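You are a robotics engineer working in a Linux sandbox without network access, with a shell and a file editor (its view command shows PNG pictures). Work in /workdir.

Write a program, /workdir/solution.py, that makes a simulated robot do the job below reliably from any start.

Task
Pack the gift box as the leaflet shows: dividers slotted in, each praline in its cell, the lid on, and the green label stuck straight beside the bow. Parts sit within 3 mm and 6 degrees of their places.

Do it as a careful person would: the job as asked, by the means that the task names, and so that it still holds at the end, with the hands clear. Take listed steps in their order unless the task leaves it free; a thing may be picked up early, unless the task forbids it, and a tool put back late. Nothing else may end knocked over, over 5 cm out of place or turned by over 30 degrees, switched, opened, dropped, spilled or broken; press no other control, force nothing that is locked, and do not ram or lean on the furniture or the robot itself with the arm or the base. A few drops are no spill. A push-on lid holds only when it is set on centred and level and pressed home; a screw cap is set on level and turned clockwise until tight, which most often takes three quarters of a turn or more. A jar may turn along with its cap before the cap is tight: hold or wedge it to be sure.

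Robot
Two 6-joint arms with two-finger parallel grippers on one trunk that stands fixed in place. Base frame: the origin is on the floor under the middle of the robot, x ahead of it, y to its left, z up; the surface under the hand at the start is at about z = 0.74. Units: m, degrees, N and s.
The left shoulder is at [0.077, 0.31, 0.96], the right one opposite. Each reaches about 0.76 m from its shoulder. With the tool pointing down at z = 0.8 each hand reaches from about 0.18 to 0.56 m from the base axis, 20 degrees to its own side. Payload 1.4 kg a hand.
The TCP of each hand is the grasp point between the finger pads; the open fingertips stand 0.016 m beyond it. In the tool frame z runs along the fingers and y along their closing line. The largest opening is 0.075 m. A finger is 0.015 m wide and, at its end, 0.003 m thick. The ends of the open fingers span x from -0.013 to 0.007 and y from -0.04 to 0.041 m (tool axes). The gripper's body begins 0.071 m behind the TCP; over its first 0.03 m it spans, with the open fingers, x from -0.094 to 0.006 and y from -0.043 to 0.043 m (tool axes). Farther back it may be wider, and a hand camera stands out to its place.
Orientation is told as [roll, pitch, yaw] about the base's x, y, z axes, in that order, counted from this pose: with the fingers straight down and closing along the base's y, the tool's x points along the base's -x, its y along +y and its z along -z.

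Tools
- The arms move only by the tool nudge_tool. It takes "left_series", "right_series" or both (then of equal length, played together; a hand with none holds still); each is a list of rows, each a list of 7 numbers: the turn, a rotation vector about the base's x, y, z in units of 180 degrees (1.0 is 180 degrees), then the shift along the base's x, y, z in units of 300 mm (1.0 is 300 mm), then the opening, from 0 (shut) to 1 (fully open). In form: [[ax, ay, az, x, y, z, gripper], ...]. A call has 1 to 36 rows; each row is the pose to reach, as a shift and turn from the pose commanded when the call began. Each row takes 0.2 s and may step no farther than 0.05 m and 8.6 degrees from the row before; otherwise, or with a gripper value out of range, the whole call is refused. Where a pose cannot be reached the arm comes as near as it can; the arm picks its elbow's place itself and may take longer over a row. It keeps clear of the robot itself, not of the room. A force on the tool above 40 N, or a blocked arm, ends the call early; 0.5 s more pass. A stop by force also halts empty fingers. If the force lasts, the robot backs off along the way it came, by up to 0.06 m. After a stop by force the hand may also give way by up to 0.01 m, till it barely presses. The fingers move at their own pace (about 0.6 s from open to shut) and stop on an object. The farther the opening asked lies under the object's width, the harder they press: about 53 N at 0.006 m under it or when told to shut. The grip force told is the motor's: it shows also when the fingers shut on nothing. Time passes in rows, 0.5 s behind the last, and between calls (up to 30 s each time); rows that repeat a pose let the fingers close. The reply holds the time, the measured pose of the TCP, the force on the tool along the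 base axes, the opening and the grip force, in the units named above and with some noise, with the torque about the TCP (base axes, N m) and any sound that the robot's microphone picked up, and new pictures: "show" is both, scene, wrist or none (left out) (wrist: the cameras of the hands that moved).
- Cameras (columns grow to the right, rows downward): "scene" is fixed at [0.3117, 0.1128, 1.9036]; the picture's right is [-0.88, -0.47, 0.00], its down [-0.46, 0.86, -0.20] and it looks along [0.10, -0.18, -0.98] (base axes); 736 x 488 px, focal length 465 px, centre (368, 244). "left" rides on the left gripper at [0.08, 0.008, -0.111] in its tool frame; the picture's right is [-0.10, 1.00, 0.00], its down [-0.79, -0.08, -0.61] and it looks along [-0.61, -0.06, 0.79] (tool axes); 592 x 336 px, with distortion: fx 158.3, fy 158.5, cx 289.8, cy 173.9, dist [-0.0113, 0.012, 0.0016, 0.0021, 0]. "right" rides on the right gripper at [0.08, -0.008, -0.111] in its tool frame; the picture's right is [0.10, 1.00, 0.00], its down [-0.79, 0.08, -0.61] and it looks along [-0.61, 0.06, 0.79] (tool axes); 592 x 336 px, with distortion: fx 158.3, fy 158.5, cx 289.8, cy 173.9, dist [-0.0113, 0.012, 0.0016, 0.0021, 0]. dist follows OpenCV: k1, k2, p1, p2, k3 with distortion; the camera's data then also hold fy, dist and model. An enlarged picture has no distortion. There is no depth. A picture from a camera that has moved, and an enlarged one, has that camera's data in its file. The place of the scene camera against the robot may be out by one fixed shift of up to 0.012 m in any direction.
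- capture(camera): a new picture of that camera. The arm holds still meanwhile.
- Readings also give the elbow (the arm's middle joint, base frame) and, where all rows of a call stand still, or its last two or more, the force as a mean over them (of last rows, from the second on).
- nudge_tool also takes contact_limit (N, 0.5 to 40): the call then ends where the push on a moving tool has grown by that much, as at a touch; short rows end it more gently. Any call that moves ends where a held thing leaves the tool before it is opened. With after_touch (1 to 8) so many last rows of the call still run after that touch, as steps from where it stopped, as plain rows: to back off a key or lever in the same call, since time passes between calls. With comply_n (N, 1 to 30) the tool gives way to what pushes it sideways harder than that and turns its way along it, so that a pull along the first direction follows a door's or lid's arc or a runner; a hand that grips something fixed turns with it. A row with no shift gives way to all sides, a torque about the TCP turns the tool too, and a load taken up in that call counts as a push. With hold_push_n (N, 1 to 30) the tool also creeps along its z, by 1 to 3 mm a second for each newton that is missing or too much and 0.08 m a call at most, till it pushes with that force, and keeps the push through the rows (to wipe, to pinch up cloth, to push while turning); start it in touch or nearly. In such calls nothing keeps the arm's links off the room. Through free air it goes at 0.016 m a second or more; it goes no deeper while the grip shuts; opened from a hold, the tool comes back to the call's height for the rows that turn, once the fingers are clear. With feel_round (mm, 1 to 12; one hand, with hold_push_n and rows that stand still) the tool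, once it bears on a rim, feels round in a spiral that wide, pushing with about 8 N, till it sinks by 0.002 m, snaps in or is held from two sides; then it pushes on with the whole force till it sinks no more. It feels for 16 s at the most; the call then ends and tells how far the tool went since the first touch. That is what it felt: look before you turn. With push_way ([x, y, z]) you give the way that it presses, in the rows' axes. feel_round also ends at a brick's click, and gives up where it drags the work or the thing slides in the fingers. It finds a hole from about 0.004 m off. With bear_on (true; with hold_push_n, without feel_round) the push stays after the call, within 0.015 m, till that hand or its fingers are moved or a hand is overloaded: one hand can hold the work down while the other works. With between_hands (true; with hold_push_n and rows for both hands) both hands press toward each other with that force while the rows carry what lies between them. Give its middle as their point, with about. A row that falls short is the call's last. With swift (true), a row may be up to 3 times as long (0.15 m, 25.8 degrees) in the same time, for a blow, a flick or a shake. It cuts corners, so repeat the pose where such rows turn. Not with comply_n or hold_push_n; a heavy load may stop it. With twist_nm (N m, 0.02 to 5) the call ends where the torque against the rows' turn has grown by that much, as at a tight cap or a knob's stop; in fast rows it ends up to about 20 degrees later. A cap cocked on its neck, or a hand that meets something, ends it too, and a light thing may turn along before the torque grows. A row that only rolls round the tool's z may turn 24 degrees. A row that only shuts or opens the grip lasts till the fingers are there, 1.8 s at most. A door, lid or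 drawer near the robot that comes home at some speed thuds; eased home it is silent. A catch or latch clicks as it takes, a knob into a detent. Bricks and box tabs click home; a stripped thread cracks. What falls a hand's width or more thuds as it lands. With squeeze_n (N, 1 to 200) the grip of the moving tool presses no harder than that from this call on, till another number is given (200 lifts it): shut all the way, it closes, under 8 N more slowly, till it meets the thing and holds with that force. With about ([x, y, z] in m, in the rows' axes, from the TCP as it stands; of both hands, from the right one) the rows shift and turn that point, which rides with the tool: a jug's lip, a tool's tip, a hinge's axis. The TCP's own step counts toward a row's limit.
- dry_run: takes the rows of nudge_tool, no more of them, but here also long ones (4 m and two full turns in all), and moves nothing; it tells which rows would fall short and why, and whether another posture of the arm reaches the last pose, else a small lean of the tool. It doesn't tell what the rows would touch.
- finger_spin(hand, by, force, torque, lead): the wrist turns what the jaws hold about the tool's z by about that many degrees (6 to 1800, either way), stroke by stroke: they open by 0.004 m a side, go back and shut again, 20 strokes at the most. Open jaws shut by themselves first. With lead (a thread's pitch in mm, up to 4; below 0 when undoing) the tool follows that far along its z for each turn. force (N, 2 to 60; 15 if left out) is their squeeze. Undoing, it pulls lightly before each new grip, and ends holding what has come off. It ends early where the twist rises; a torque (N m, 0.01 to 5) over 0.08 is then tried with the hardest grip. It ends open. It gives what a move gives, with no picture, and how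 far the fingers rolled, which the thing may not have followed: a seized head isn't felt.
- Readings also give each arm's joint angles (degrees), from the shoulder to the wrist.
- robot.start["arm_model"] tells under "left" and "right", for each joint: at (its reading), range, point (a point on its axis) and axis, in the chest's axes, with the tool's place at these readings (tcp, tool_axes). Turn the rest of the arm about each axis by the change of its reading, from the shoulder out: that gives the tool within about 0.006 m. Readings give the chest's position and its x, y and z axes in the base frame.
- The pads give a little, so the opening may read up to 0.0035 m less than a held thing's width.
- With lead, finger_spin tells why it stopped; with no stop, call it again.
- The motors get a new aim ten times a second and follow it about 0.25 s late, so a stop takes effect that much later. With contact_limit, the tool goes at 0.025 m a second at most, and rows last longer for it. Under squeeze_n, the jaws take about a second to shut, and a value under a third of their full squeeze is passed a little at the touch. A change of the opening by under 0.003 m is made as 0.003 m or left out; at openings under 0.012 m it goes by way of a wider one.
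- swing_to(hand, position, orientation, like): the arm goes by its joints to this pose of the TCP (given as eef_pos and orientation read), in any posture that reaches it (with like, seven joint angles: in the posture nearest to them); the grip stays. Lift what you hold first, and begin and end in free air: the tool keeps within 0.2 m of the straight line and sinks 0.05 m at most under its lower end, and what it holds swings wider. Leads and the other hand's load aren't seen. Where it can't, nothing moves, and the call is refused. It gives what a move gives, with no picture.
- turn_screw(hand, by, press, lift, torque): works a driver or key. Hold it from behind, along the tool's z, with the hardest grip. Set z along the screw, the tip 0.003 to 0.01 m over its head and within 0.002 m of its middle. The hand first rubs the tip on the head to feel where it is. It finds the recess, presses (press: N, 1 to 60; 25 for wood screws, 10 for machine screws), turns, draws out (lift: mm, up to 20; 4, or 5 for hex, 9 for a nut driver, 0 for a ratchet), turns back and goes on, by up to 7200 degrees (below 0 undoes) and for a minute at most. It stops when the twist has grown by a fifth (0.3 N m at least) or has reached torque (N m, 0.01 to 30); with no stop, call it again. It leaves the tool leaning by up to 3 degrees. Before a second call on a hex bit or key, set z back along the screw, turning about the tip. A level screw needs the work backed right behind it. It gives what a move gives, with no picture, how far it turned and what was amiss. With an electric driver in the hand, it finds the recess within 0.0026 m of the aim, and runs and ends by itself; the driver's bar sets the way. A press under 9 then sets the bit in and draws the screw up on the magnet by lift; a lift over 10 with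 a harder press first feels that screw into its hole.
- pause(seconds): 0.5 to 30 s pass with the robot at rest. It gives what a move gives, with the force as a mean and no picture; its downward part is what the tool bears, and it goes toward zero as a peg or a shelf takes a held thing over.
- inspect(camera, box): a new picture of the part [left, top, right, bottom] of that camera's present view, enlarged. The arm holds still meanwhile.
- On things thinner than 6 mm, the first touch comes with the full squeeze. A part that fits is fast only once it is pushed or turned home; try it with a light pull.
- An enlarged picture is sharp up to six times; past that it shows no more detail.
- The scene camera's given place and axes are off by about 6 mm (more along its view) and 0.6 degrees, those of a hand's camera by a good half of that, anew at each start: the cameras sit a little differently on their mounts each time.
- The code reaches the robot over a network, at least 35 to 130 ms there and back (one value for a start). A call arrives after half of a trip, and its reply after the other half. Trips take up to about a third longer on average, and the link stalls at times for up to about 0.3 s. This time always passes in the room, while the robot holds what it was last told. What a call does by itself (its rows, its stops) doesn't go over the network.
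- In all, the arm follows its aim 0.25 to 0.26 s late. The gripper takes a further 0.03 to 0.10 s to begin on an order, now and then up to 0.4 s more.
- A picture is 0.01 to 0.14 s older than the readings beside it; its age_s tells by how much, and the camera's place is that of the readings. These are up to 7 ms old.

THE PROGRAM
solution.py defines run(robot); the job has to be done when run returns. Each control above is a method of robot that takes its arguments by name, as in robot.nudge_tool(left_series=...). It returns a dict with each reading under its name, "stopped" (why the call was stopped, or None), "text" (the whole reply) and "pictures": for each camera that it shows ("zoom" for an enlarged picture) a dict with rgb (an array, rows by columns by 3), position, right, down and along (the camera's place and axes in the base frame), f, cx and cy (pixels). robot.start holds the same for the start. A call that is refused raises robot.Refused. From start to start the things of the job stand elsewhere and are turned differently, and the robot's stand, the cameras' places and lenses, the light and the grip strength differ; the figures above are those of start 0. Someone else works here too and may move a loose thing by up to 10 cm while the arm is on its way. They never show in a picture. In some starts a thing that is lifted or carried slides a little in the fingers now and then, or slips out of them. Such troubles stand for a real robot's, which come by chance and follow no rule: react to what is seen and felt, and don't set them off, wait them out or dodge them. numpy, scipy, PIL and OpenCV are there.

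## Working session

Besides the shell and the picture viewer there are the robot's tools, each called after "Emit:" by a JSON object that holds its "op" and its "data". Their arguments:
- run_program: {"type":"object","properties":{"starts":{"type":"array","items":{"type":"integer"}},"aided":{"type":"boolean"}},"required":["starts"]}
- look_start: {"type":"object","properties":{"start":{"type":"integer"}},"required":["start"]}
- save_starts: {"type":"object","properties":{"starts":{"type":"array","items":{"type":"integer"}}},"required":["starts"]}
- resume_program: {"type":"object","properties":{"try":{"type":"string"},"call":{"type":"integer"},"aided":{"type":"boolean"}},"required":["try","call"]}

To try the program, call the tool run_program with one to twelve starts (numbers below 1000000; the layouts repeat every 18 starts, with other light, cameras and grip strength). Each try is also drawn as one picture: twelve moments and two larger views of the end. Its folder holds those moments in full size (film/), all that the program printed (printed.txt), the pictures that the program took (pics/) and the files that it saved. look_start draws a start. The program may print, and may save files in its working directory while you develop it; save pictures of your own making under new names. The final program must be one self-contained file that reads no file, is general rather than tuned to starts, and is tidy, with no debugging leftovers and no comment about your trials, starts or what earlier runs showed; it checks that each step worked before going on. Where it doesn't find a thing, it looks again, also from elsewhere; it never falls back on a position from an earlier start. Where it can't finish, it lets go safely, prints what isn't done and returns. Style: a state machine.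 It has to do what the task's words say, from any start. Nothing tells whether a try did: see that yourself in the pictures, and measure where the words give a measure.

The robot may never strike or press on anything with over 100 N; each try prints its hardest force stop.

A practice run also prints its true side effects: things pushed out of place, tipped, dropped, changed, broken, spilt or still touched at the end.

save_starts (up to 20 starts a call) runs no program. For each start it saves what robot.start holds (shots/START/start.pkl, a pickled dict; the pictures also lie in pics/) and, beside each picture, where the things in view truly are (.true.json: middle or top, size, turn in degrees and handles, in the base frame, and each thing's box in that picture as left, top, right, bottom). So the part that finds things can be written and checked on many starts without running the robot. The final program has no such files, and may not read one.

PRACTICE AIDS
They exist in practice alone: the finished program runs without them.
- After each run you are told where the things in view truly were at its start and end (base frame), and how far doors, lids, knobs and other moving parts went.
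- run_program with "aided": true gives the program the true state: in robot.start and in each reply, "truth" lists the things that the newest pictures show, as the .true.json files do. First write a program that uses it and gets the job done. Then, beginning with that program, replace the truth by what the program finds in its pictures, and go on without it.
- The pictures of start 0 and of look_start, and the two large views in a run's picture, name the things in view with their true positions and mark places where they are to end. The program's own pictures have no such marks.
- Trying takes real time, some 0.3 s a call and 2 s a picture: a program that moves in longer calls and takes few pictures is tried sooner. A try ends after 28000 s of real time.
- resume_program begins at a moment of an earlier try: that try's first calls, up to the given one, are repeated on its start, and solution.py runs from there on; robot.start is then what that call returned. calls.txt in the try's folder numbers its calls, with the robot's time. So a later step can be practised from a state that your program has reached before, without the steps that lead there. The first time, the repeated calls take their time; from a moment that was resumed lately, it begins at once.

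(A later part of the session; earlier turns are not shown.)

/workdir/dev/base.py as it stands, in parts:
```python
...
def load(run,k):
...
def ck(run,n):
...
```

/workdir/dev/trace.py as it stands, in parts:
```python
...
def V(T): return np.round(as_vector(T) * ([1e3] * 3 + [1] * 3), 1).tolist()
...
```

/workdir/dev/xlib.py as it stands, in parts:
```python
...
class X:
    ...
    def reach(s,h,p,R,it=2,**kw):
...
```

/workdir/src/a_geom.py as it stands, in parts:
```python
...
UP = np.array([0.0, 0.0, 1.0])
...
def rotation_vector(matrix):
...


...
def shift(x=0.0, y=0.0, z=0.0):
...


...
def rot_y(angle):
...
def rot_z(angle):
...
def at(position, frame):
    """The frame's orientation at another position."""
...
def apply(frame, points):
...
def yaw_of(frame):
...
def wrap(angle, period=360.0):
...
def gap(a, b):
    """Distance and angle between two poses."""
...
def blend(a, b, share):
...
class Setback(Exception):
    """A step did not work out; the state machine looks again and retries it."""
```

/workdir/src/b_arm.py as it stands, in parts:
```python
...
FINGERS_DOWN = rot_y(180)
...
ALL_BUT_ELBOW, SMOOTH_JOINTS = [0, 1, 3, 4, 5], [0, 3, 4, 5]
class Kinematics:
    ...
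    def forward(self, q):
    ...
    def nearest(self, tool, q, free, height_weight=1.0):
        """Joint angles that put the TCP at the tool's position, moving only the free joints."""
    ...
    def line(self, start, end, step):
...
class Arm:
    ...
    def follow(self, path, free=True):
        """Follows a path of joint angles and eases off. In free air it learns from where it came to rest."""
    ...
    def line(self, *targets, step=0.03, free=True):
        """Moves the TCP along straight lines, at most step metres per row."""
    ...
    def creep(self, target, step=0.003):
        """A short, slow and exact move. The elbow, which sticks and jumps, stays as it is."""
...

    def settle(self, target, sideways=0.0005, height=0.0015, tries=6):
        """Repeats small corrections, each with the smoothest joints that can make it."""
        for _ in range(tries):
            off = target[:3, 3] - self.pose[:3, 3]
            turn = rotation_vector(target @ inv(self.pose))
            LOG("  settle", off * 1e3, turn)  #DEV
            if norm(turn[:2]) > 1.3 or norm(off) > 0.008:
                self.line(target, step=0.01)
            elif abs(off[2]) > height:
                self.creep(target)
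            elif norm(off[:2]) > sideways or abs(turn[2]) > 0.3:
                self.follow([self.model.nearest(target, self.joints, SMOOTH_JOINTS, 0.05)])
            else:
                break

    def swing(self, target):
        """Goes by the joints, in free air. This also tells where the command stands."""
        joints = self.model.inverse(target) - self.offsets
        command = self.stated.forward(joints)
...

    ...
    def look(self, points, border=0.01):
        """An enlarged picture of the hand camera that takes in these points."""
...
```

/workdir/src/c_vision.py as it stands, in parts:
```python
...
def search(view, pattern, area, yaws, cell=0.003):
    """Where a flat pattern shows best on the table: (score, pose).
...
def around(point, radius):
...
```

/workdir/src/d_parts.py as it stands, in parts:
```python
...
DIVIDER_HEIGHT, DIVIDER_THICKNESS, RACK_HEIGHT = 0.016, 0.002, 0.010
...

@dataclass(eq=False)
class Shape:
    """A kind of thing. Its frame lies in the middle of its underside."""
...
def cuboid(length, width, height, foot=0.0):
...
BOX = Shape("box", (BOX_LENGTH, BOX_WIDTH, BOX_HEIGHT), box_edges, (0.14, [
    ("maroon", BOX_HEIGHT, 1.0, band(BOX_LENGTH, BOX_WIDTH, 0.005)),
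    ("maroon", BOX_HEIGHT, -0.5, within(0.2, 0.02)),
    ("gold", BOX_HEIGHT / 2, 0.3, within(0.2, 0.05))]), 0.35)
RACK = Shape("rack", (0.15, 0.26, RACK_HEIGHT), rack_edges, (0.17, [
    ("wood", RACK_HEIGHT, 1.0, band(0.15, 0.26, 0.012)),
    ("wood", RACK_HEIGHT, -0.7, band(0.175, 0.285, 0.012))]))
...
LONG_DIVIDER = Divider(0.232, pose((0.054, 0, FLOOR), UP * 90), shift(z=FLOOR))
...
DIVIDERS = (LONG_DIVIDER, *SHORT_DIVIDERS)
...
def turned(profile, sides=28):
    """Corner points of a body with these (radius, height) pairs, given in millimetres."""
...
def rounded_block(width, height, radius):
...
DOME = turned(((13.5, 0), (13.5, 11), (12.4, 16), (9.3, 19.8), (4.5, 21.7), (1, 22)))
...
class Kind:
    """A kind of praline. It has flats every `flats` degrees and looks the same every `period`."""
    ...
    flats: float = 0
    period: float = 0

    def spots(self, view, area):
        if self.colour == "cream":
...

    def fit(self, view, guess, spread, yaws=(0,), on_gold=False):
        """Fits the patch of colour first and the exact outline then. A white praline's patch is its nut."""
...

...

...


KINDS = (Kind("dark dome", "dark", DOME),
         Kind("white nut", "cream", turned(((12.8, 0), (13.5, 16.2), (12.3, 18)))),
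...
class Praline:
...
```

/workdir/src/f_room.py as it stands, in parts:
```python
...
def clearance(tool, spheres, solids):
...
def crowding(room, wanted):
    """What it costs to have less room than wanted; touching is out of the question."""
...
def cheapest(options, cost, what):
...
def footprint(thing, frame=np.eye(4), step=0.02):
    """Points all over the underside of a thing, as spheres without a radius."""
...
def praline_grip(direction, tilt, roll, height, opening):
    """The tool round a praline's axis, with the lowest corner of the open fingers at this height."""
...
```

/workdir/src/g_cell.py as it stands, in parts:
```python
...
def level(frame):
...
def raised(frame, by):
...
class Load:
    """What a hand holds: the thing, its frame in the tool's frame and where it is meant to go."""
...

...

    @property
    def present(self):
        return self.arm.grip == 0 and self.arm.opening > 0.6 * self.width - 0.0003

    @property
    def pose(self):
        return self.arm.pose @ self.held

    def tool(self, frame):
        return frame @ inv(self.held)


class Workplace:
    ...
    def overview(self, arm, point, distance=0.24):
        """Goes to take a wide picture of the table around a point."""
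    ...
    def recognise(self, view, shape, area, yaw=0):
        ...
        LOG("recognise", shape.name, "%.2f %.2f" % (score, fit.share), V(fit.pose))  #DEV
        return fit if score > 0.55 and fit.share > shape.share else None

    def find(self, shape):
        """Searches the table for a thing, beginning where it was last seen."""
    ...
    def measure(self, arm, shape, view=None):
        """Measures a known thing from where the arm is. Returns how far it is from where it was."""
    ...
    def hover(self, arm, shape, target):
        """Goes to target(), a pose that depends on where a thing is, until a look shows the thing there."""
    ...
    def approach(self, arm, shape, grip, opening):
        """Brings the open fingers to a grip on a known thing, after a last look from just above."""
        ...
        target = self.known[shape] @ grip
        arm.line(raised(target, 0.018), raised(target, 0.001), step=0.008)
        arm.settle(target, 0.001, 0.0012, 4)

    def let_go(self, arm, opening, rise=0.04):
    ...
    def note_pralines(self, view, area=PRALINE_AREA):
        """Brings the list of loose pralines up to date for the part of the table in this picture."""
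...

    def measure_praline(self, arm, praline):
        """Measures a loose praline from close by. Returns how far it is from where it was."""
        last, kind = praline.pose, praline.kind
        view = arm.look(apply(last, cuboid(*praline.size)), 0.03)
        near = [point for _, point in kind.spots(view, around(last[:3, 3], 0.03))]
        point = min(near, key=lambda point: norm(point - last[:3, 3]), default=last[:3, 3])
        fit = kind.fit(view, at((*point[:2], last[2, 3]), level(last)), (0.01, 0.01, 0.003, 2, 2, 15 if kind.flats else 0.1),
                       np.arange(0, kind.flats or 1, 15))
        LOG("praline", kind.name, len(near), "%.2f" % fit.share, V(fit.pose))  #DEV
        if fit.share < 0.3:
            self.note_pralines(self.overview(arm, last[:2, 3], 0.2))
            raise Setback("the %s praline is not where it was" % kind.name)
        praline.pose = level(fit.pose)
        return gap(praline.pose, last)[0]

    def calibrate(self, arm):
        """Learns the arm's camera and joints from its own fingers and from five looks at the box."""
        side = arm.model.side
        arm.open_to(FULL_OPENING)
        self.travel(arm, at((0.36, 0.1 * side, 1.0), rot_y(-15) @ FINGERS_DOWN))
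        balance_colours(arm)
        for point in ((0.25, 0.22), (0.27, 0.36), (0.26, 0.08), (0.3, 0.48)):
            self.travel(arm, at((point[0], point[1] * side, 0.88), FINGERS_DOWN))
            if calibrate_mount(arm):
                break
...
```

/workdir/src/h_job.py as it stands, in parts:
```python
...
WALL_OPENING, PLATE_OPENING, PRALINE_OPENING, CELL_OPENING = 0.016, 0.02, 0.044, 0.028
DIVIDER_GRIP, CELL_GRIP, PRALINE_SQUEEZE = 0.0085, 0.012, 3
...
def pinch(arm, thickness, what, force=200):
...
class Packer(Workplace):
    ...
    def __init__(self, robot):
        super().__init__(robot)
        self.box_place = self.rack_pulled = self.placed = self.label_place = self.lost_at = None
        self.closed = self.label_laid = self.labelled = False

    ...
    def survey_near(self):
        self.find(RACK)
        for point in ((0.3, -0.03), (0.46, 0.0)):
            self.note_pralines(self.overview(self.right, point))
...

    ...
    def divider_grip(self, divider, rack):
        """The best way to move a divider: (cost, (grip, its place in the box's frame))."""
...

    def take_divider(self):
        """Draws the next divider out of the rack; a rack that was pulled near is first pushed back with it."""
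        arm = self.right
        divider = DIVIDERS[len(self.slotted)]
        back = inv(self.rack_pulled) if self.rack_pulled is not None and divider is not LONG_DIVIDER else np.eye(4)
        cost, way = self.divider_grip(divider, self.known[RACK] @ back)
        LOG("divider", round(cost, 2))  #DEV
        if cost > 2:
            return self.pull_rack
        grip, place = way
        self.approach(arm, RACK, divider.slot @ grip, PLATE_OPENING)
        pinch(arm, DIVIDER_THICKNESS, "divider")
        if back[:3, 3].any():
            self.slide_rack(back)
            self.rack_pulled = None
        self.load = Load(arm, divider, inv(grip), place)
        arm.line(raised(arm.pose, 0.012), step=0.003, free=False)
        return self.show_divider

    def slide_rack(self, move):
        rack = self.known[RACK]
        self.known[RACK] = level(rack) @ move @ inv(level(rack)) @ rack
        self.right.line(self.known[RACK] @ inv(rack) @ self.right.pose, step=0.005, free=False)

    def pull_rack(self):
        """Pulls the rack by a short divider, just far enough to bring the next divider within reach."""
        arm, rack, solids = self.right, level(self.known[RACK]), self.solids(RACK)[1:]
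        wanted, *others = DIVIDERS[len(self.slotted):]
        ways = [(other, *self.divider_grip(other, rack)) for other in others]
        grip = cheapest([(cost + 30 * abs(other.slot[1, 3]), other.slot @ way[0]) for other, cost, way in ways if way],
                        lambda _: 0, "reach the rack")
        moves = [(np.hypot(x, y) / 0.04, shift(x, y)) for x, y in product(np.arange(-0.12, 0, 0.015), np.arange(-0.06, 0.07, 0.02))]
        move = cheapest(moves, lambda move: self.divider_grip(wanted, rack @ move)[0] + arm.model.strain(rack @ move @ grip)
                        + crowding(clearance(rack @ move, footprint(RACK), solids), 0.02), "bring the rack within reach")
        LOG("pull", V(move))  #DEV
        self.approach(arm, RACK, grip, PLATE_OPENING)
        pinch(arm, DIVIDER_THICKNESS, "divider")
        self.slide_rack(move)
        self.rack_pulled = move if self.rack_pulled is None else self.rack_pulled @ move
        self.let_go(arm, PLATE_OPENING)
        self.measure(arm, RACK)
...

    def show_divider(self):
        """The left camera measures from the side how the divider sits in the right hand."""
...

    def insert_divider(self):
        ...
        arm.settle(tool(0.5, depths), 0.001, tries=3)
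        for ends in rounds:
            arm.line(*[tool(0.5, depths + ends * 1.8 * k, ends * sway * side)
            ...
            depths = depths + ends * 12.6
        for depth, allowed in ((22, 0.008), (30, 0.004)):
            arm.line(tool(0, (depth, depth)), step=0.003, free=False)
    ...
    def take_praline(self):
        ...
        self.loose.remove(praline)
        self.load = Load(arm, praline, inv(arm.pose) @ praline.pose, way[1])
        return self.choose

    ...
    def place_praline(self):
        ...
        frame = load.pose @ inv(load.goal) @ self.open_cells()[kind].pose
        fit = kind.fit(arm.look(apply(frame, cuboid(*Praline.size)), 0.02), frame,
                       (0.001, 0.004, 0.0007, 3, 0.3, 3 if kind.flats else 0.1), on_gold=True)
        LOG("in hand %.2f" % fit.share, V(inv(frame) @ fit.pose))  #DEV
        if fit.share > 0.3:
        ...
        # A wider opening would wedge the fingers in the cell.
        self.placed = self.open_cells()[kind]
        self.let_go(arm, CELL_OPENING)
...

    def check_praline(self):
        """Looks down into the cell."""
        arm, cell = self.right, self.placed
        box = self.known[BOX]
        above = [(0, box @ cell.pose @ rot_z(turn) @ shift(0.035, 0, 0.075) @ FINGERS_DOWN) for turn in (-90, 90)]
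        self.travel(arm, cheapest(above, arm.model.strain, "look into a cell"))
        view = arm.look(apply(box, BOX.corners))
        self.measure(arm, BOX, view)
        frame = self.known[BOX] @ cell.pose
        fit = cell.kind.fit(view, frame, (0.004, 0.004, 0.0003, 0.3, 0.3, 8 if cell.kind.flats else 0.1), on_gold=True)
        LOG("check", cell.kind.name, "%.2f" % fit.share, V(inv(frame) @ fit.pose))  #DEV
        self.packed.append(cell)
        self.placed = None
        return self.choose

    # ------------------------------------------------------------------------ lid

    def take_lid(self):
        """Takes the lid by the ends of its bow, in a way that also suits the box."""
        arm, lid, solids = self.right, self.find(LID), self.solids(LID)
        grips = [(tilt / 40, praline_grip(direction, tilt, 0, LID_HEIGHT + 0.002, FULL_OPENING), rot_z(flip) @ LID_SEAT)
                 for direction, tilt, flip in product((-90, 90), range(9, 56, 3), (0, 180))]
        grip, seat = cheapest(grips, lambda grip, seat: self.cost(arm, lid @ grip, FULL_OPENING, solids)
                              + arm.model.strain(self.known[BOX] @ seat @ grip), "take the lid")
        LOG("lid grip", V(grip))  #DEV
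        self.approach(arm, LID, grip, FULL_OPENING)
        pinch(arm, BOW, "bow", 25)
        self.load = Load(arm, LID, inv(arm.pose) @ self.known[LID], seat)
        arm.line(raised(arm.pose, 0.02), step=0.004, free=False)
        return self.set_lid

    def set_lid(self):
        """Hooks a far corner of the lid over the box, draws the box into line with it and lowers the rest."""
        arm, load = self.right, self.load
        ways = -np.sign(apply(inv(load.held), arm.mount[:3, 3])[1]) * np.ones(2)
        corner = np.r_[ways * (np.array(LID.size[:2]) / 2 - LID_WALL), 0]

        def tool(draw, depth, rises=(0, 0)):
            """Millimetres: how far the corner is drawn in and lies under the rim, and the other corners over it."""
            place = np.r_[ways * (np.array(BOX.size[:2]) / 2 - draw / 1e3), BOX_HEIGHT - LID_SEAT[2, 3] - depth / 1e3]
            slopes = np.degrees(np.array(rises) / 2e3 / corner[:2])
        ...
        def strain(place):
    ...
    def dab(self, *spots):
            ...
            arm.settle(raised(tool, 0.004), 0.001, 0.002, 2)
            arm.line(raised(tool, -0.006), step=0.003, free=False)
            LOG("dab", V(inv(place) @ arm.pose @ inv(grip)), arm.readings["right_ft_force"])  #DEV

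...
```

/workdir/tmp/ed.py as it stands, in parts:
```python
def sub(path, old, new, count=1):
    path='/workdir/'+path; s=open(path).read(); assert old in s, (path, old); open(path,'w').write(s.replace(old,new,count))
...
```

```bash
cd /workdir; cat > tmp/e.py <<'E'
exec(open('/workdir/tmp/ed.py').read())
H='src/h_job.py'; G='src/g_cell.py'; D='src/d_parts.py'; B='src/b_arm.py'
between(B,'    def settle(self','    def swing(self','''    def settle(self, target, sideways=0.0005, height=0.0015, tries=6):
        """Repeats small corrections, each with the smoothest joints that can make it."""
        for _ in range(tries):
            off = target[:3, 3] - self.pose[:3, 3]
            turn = rotation_vector(target @ inv(self.pose))
            LOG("  settle", off * 1e3, turn)  #DEV
            if norm(turn[:2]) > 1.3 or norm(off) > 0.008:
                self.line(target, step=0.01)
            elif abs(off[2]) > height or norm(off[:2]) > sideways or abs(turn[2]) > 0.3:
                smooth = self.model.nearest(target, self.joints, SMOOTH_JOINTS, 0.05)
                if abs(self.model.forward(smooth)[2, 3] - target[2, 3]) < height:
                    self.follow([smooth])
                else:
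                    self.creep(target)
            else:
                break

''')
sub(G,'return fit if score > 0.55 and fit.share > shape.share else None','return fit if fit.share > shape.share and score > (0.35 if fit.share > 0.85 else 0.55) else None')
sub(G,'''        arm.line(raised(target, 0.018), raised(target, 0.001), step=0.008)
        arm.settle(target, 0.001, 0.0012, 4)
''','''        arm.line(raised(target, 0.016), step=0.008)
        arm.settle(raised(target, 0.016), 0.003, 0.004, 3)
        arm.line(raised(target, 0.001), step=0.004)
        arm.settle(target, 0.001, 0.0012, 4)
''')
between(G,'    def measure_praline(self','    def calibrate(self','''    def measure_praline(self, arm, praline):
        """Measures a loose praline from close by. Returns how far it is from where it was."""
        last, kind = praline.pose, praline.kind
        view = arm.look(apply(last, cuboid(*praline.size)), 0.03)
        near = [point for _, point in kind.spots(view, around(last[:3, 3], 0.04))]
        point = min(near, key=lambda point: norm(point - last[:3, 3]), default=last[:3, 3])
        ray = point + UP * kind.spot_height - view.camera[:3, 3]
        spread = (0.015, 0.015, 0.001 if praline.staged else 0.005, 2, 2, 15 if kind.flats else 0.1)
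        fits = []
        for rise in (0, 0.005, -0.005):
            guess = at(point + ray * rise / ray[2], level(last))
            fits.append(kind.fit(view, guess, spread, np.arange(0, kind.flats or 1, 15)))
            if fits[-1].share > kind.share + 0.25:
                break
        fit = max(fits, key=lambda fit: fit.share)
        LOG("praline", kind.name, len(near), "%.2f" % fit.share, V(fit.pose), len(fits))  #DEV
        if fit.share < kind.share:
            self.loose.remove(praline)
            self.note_pralines(self.overview(arm, last[:2, 3], 0.2))
            raise Setback("the %s praline is not where it was" % kind.name)
        praline.pose = level(fit.pose)
        return gap(praline.pose, last)[0]

''')
between(D,'    def spots(self, view, area):','    def fit(self','''    @property
    def spot_height(self):
        return 0.021 if self.colour == "cream" else 0.012

    def spots(self, view, area):
        rings = ((self.colour, 0.008, 0.75), (self.colour, 0.004, 0.25), (self.colour, 0.02, -1.3), ("label", 0.02, -1.0))
        if self.colour == "cream":
            rings = ("milk", 0.002, 1.0), ("not cream", 0.0085, -1.0)
        return spots(view, rings, self.spot_height, area)

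''')
sub(D,'''    period: float = 0
''','''    period: float = 0
    share: float = 0.5
''')
between(D,'KINDS = (Kind(','@dataclass(eq=False)\nclass Praline','''KINDS = (Kind("dark dome", "dark", DOME * 0.987),
         Kind("white nut", "cream", turned(((12.8, 0), (13.5, 16.2), (12.3, 18)))),
         Kind("square milk", "milk", rounded_block(0.0246, 0.02, 0.002), 0.025, 90, 180),
         Kind("pink fluted", "pink", DOME * (1.008, 1.008, 1), share=0.33),
         Kind("green pistachio", "green", turned(((14.55, 0), (14.55, 16.4), (11.7, 20.5)), 6), 0.025, 60, 60),
         Kind("red dome", "red", DOME * 0.988))


''')
# rack
sub(H,'self.box_place = self.rack_pulled =','self.box_place = self.rack_home =')
sub(H,'''        self.find(RACK)
''','''        self.rack_home = self.find(RACK)
''')
between(H,'    def take_divider(self):','    def show_divider(self):','''    def take_divider(self):
        """Draws the next divider out of the rack; a rack that was pulled near is first pushed back with it."""
        arm, divider, rack = self.right, DIVIDERS[len(self.slotted)], self.known[RACK]
        push_back = self.rack_pulled and divider is not LONG_DIVIDER
        cost, way = self.divider_grip(divider, self.rack_home if push_back else rack)
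        LOG("divider", round(cost, 2))  #DEV
        if cost > 2 and push_back:
            self.rack_home = blend(self.rack_home, rack, 0.25)
            raise Setback("the rack cannot be pushed all the way back")
        if cost > 2:
            return self.pull_rack
        grip, place = way
        self.approach(arm, RACK, divider.slot @ grip, PLATE_OPENING)
        pinch(arm, DIVIDER_THICKNESS, "divider")
        if push_back:
            self.slide_rack(self.rack_home)
            self.rack_pulled = False
        self.load = Load(arm, divider, inv(grip), place)
        arm.line(raised(arm.pose, 0.012), step=0.003, free=False)
        return self.show_divider

    def slide_rack(self, goal):
        """Slides the rack by the divider in the fingers. The arm yields to its friction, so it aims further."""
        arm, aim = self.right, self.right.pose
        held = inv(aim) @ self.known[RACK]
        for _ in range(4):
            left = (goal[:3, 3] - self.known[RACK][:3, 3]) * (1, 1, 0)
            LOG("rack left", left * 1e3, arm.readings["right_ft_force"])  #DEV
            if norm(left) < 0.007:
                break
            aim = pose(left) @ aim
            if gap(aim, pose(left) @ arm.pose)[0] > 0.025:
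                break
            arm.line(aim, step=0.005, free=False)
            self.known[RACK] = arm.pose @ held
            self.measure(arm, RACK)
        arm.line(arm.pose, free=False)

    def pull_rack(self):
        """Pulls the rack by a short divider, just far enough to bring the next divider within reach."""
        arm, rack, solids = self.right, level(self.known[RACK]), self.solids(RACK)[1:]
        wanted, *others = DIVIDERS[len(self.slotted):]
        ways = [(other, *self.divider_grip(other, rack)) for other in others]
        grip = cheapest([(cost + 30 * abs(other.slot[1, 3]), other.slot @ way[0]) for other, cost, way in ways if way],
                        lambda _: 0, "reach the rack")
        goals = [(np.hypot(x, y) / 0.1, rack @ shift(x, y)) for x, y in product(np.arange(-0.12, -0.02, 0.015), np.arange(-0.06, 0.07, 0.02))]
        goal = cheapest(goals, lambda goal: self.divider_grip(wanted, goal @ shift(0.008))[0] + arm.model.strain(goal @ grip)
                        + crowding(clearance(goal, footprint(RACK), solids), 0.02), "bring the rack within reach")
        LOG("pull", V(inv(rack) @ goal))  #DEV
        self.approach(arm, RACK, grip, PLATE_OPENING)
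        pinch(arm, DIVIDER_THICKNESS, "divider")
        self.rack_pulled = wanted is LONG_DIVIDER
        self.slide_rack(goal)
        self.let_go(arm, PLATE_OPENING)
        self.measure(arm, RACK)
        return self.choose

''')
sub(H,'self.closed = self.label_laid = self.labelled = False','self.rack_pulled = self.closed = self.label_laid = self.labelled = False\n        self.tries = Counter()')
between(H,'        for ends in rounds:','        for depth, allowed in','''        self.tries[divider] += 1
        if divider is LONG_DIVIDER or self.tries[divider] % 3 == 0:
            for ends in rounds:
                arm.line(*[tool(0.5, depths + ends * 1.8 * k, ends * sway * side)
                           for k, side in enumerate((-1, 1, -1, 1, -1, 0.5, 0), 1)], step=0.0008, free=False)
                depths = depths + ends * 12.6
        else:
            for depth in (8, 11, 14, 17):
                arm.settle(tool(0, (depth, depth)), 0.0007, 0.0015, 3)
''')
sub(H,'''        self.load = Load(arm, praline, inv(arm.pose) @ praline.pose, way[1])
''','''        held = inv(way[0])
        held[::2, 3] = (inv(arm.pose) @ praline.pose)[::2, 3]
        self.load = Load(arm, praline, held, way[1])
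''')
between(H,'        fit = kind.fit(arm.look(apply(frame, cuboid(*Praline.size)), 0.02), frame,','        LOG("in hand','''        view, spread = arm.look(apply(frame, cuboid(*Praline.size)), 0.02), (0.0005, 0.004, 0.0007, 3, 0.3, 2 if kind.flats else 0.1)
        fit = max((kind.fit(view, frame, spread, on_gold=on_gold) for on_gold in (False, True)), key=lambda fit: fit.share)
''')
between(H,'    def check_praline(self):','    # ------------------------------------------------------------------------ lid','''    def check_praline(self):
        """Looks straight down into the cell."""
        arm, cell, kind, solids = self.right, self.placed, self.placed.kind, self.solids()
        leans = [(abs(tilt + 15) / 20, rot_z(turn) @ rot_y(-tilt) @ FINGERS_DOWN)
                 for turn, tilt in product((-110, -90, -70, 70, 90, 110), range(-20, 6, 5))]
        above = cheapest([(cost, cell.pose @ shift(*UP * 0.165 - apply(lean, arm.mount[:3, 3])) @ lean) for cost, lean in leans],
                         lambda tool: self.cost(arm, self.known[BOX] @ tool, CELL_OPENING, solids), "look into a cell")
        self.hover(arm, BOX, lambda: self.known[BOX] @ above)
        frame = self.known[BOX] @ cell.pose
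        view = arm.look(apply(frame, cuboid(*Praline.size)), 0.015)
        fit = kind.fit(view, frame, (0.004, 0.004, 0.0003, 0.3, 0.3, 8 if kind.flats else 0.1), on_gold=True)
        self.misplacement = inv(frame) @ fit.pose
        LOG("check", kind.name, "%.2f" % fit.share, V(self.misplacement), TRUE(self, cell))  #DEV
        if fit.share < 0.3:
            self.placed, self.lost_at = None, frame[:3, 3]
            raise Setback("the %s praline is not in its cell" % kind.name)
        distance, angle = gap(frame, fit.pose)
        if distance > min(0.0018 + 0.0003 * self.tries[cell], 0.0028) or angle > 4:
            return self.centre_praline
        self.packed.append(cell)
        self.placed = None
        return self.choose

    def centre_praline(self):
        """Takes a praline that sits badly by its top and slides it to the middle of its cell."""
        arm, cell, kind = self.right, self.placed, self.placed.kind
        self.tries[cell] += 1
        if self.tries[cell] > 4:
            self.tries[cell] = 3
            raise Setback("the %s praline does not stay in the middle of its cell" % kind.name)
        grip = cheapest([(abs(tilt - 15) / 20, cell.pose @ praline_grip(direction, tilt, 0, CELL_GRIP + 0.003, kind.width))
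                         for direction, tilt in product((-90, 90), (10, 15, 20, 25))],
                        lambda grip: arm.model.strain(self.known[BOX] @ grip), "reach into a cell")
        x, y = self.misplacement[:2, 3]
        self.approach(arm, BOX, shift(0.7 * x, y) @ grip, kind.width + 0.003)
        pinch(arm, kind.width, "praline", PRALINE_SQUEEZE)
        across = apply(inv(self.known[BOX]), arm.pose[:3, 3])[1] - y
        arm.settle(self.known[BOX] @ shift(0, across - grip[1, 3], 0.001) @ grip, 0.0005, 0.0015)
        self.let_go(arm, CELL_OPENING)
        return self.check_praline

''')
sub(H,'self.label_place = self.lost_at = None','self.misplacement = self.label_place = self.lost_at = None')
sub(H,'''            arm.line(raised(tool, -0.006), step=0.003, free=False)
''','''            depth = 0.006
            for _ in range(3):
                arm.line(raised(tool, -depth), step=0.003, free=False)
                reached = tool[2, 3] - arm.pose[2, 3]
                if depth - reached > 0.004:
                    break
                depth = reached + 0.006
''')
E
python3 tmp/e.py; cat >> dev/trace.py <<'E'
def TRUE(self, cell):
    t = DEV.get('truth')
    if not t: return ''
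    box = [x for x in t if x['name'] == 'praline box']
    if not box: return ''
    pts = [x['centre'] for x in t if 'divider' in x['name'] or x['name'] == 'praline box']
    yaw = box[0]['yaw']; yaw += 180 * (abs(wrap(yaw - yaw_of(self.known[BOX]))) > 90)
    if abs(wrap(yaw - yaw_of(self.known[BOX]))) < 1: yaw += np.clip(wrap(yaw_of(self.known[BOX]) - yaw), -.5, .5)
    B = pose(np.mean(pts, 0) if len(pts) == 7 else box[0]['centre'], UP * yaw) @ cell.pose
    for x in t:
        p = apply(inv(B), x['centre'])
        if cell.kind.name in x['name'] and norm(p[:2]) < .02: return 'TRUE', (p[:2] * 1e3).round(1).tolist(), x['tilt'], round(wrap(x['yaw'] - yaw, 90 if cell.kind.flats == 90 else 60))
    return ''
E
sed -i 's/        self.placed = self.open_cells()\[kind\]/        LOG(TRUE(self, self.open_cells()[kind]))  #DEV\n&/' src/h_job.py; ./build.sh; cat > tmp/q.py <<'E'
exec(open('/workdir/dev/base.py').read())
import re
def LOG(*a): print(*a)
for run,ks in (('029_start22',(497,507,509,515,517,525)),('029_start13',(401,413,435,498,529,559,741))):
  L=open('/workdir/runs/%s/log.txt'%run).read()
  for b in ks:
    a=max(int(x) for x in re.findall(r'\[(\d+)\] STATE take_praline',L) if int(x)<b)
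    name,pos=re.search(r'\[%d\] praline (\w+ \w+) \d+ [\d.]+ \[(.*)\]'%b,L).groups(); pos=np.array(eval(pos))[:3]/1e3
    j=ck(run,a); v=load(run,b); p=min((p for p in j.loose if p.kind.name==name),key=lambda p:norm(p.pose[:3,3]-pos))
    class A: look=lambda s,*a: v
    print(b,pos,end=' '); t=time.time(); j.measure_praline(A(),p)
E
python3 tmp/q.py
```

```text
497 [0.7  0.15 0.74] praline green pistachio 1 0.95 [711.4, 141.1, 734.1, 0.8, 0.3, 41.0] 1
507 [0.71 0.14 0.73] praline green pistachio 2 0.97 [714.3, 134.9, 734.3, 1.2, -0.3, 105.9] 1
509 [0.7  0.13 0.74] praline green pistachio 1 0.92 [711.1, 134.1, 735.5, 1.3, 0.5, 47.1] 1
515 [0.7  0.13 0.74] praline green pistachio 1 0.93 [711.2, 133.7, 735.7, 1.4, -0.8, 165.8] 1
517 [0.7  0.14 0.74] praline green pistachio 2 0.97 [714.8, 134.6, 734.7, 1.1, -0.4, 106.1] 1
525 [0.69 0.13 0.74] praline green pistachio 2 0.79 [712.3, 134.1, 735.7, 0.1, 1.1, -134.0] 1
401 [0.42 0.25 0.73] praline dark dome 1 0.99 [418.1, 246.6, 735.9, -0.1, 0.3, 0.0] 1
413 [0.31 0.06 0.74] praline dark dome 1 1.00 [312.7, 58.9, 740.4, -0.3, -0.5, -35.0] 1
435 [0.35 0.48 0.74] praline square milk 1 1.00 [349.1, 480.5, 737.7, 1.1, -0.5, 130.6] 1
498 [0.54 0.2  0.74] praline pink fluted 1 0.57 [542.0, 198.8, 742.0, -1.0, -0.2, 0.0] 3
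529 [0.6  0.26 0.74] praline green pistachio 1 0.87 [600.5, 255.4, 740.6, 0.6, 0.3, 28.7] 1
559 [0.67 0.3  0.74] praline white nut 1 0.82 [667.6, 296.1, 736.4, 0.7, 1.5, -0.0] 1
741 [0.71 0.14 0.74] praline green pistachio 2 0.89 [709.0, 136.3, 737.4, 0.3, -0.2, 30.3] 1
```

```bash
cd /workdir && ls && wc -l src/*.py solution.py
```

```text
build.sh
dev
pics
runs
shots
solution.py
src
start0
tmp
    96 src/a_geom.py
   231 src/b_arm.py
   235 src/c_vision.py
   250 src/d_parts.py
    54 src/e_calib.py
    96 src/f_room.py
   246 src/g_cell.py
   663 src/h_job.py
  1941 solution.py
  3812 total
```

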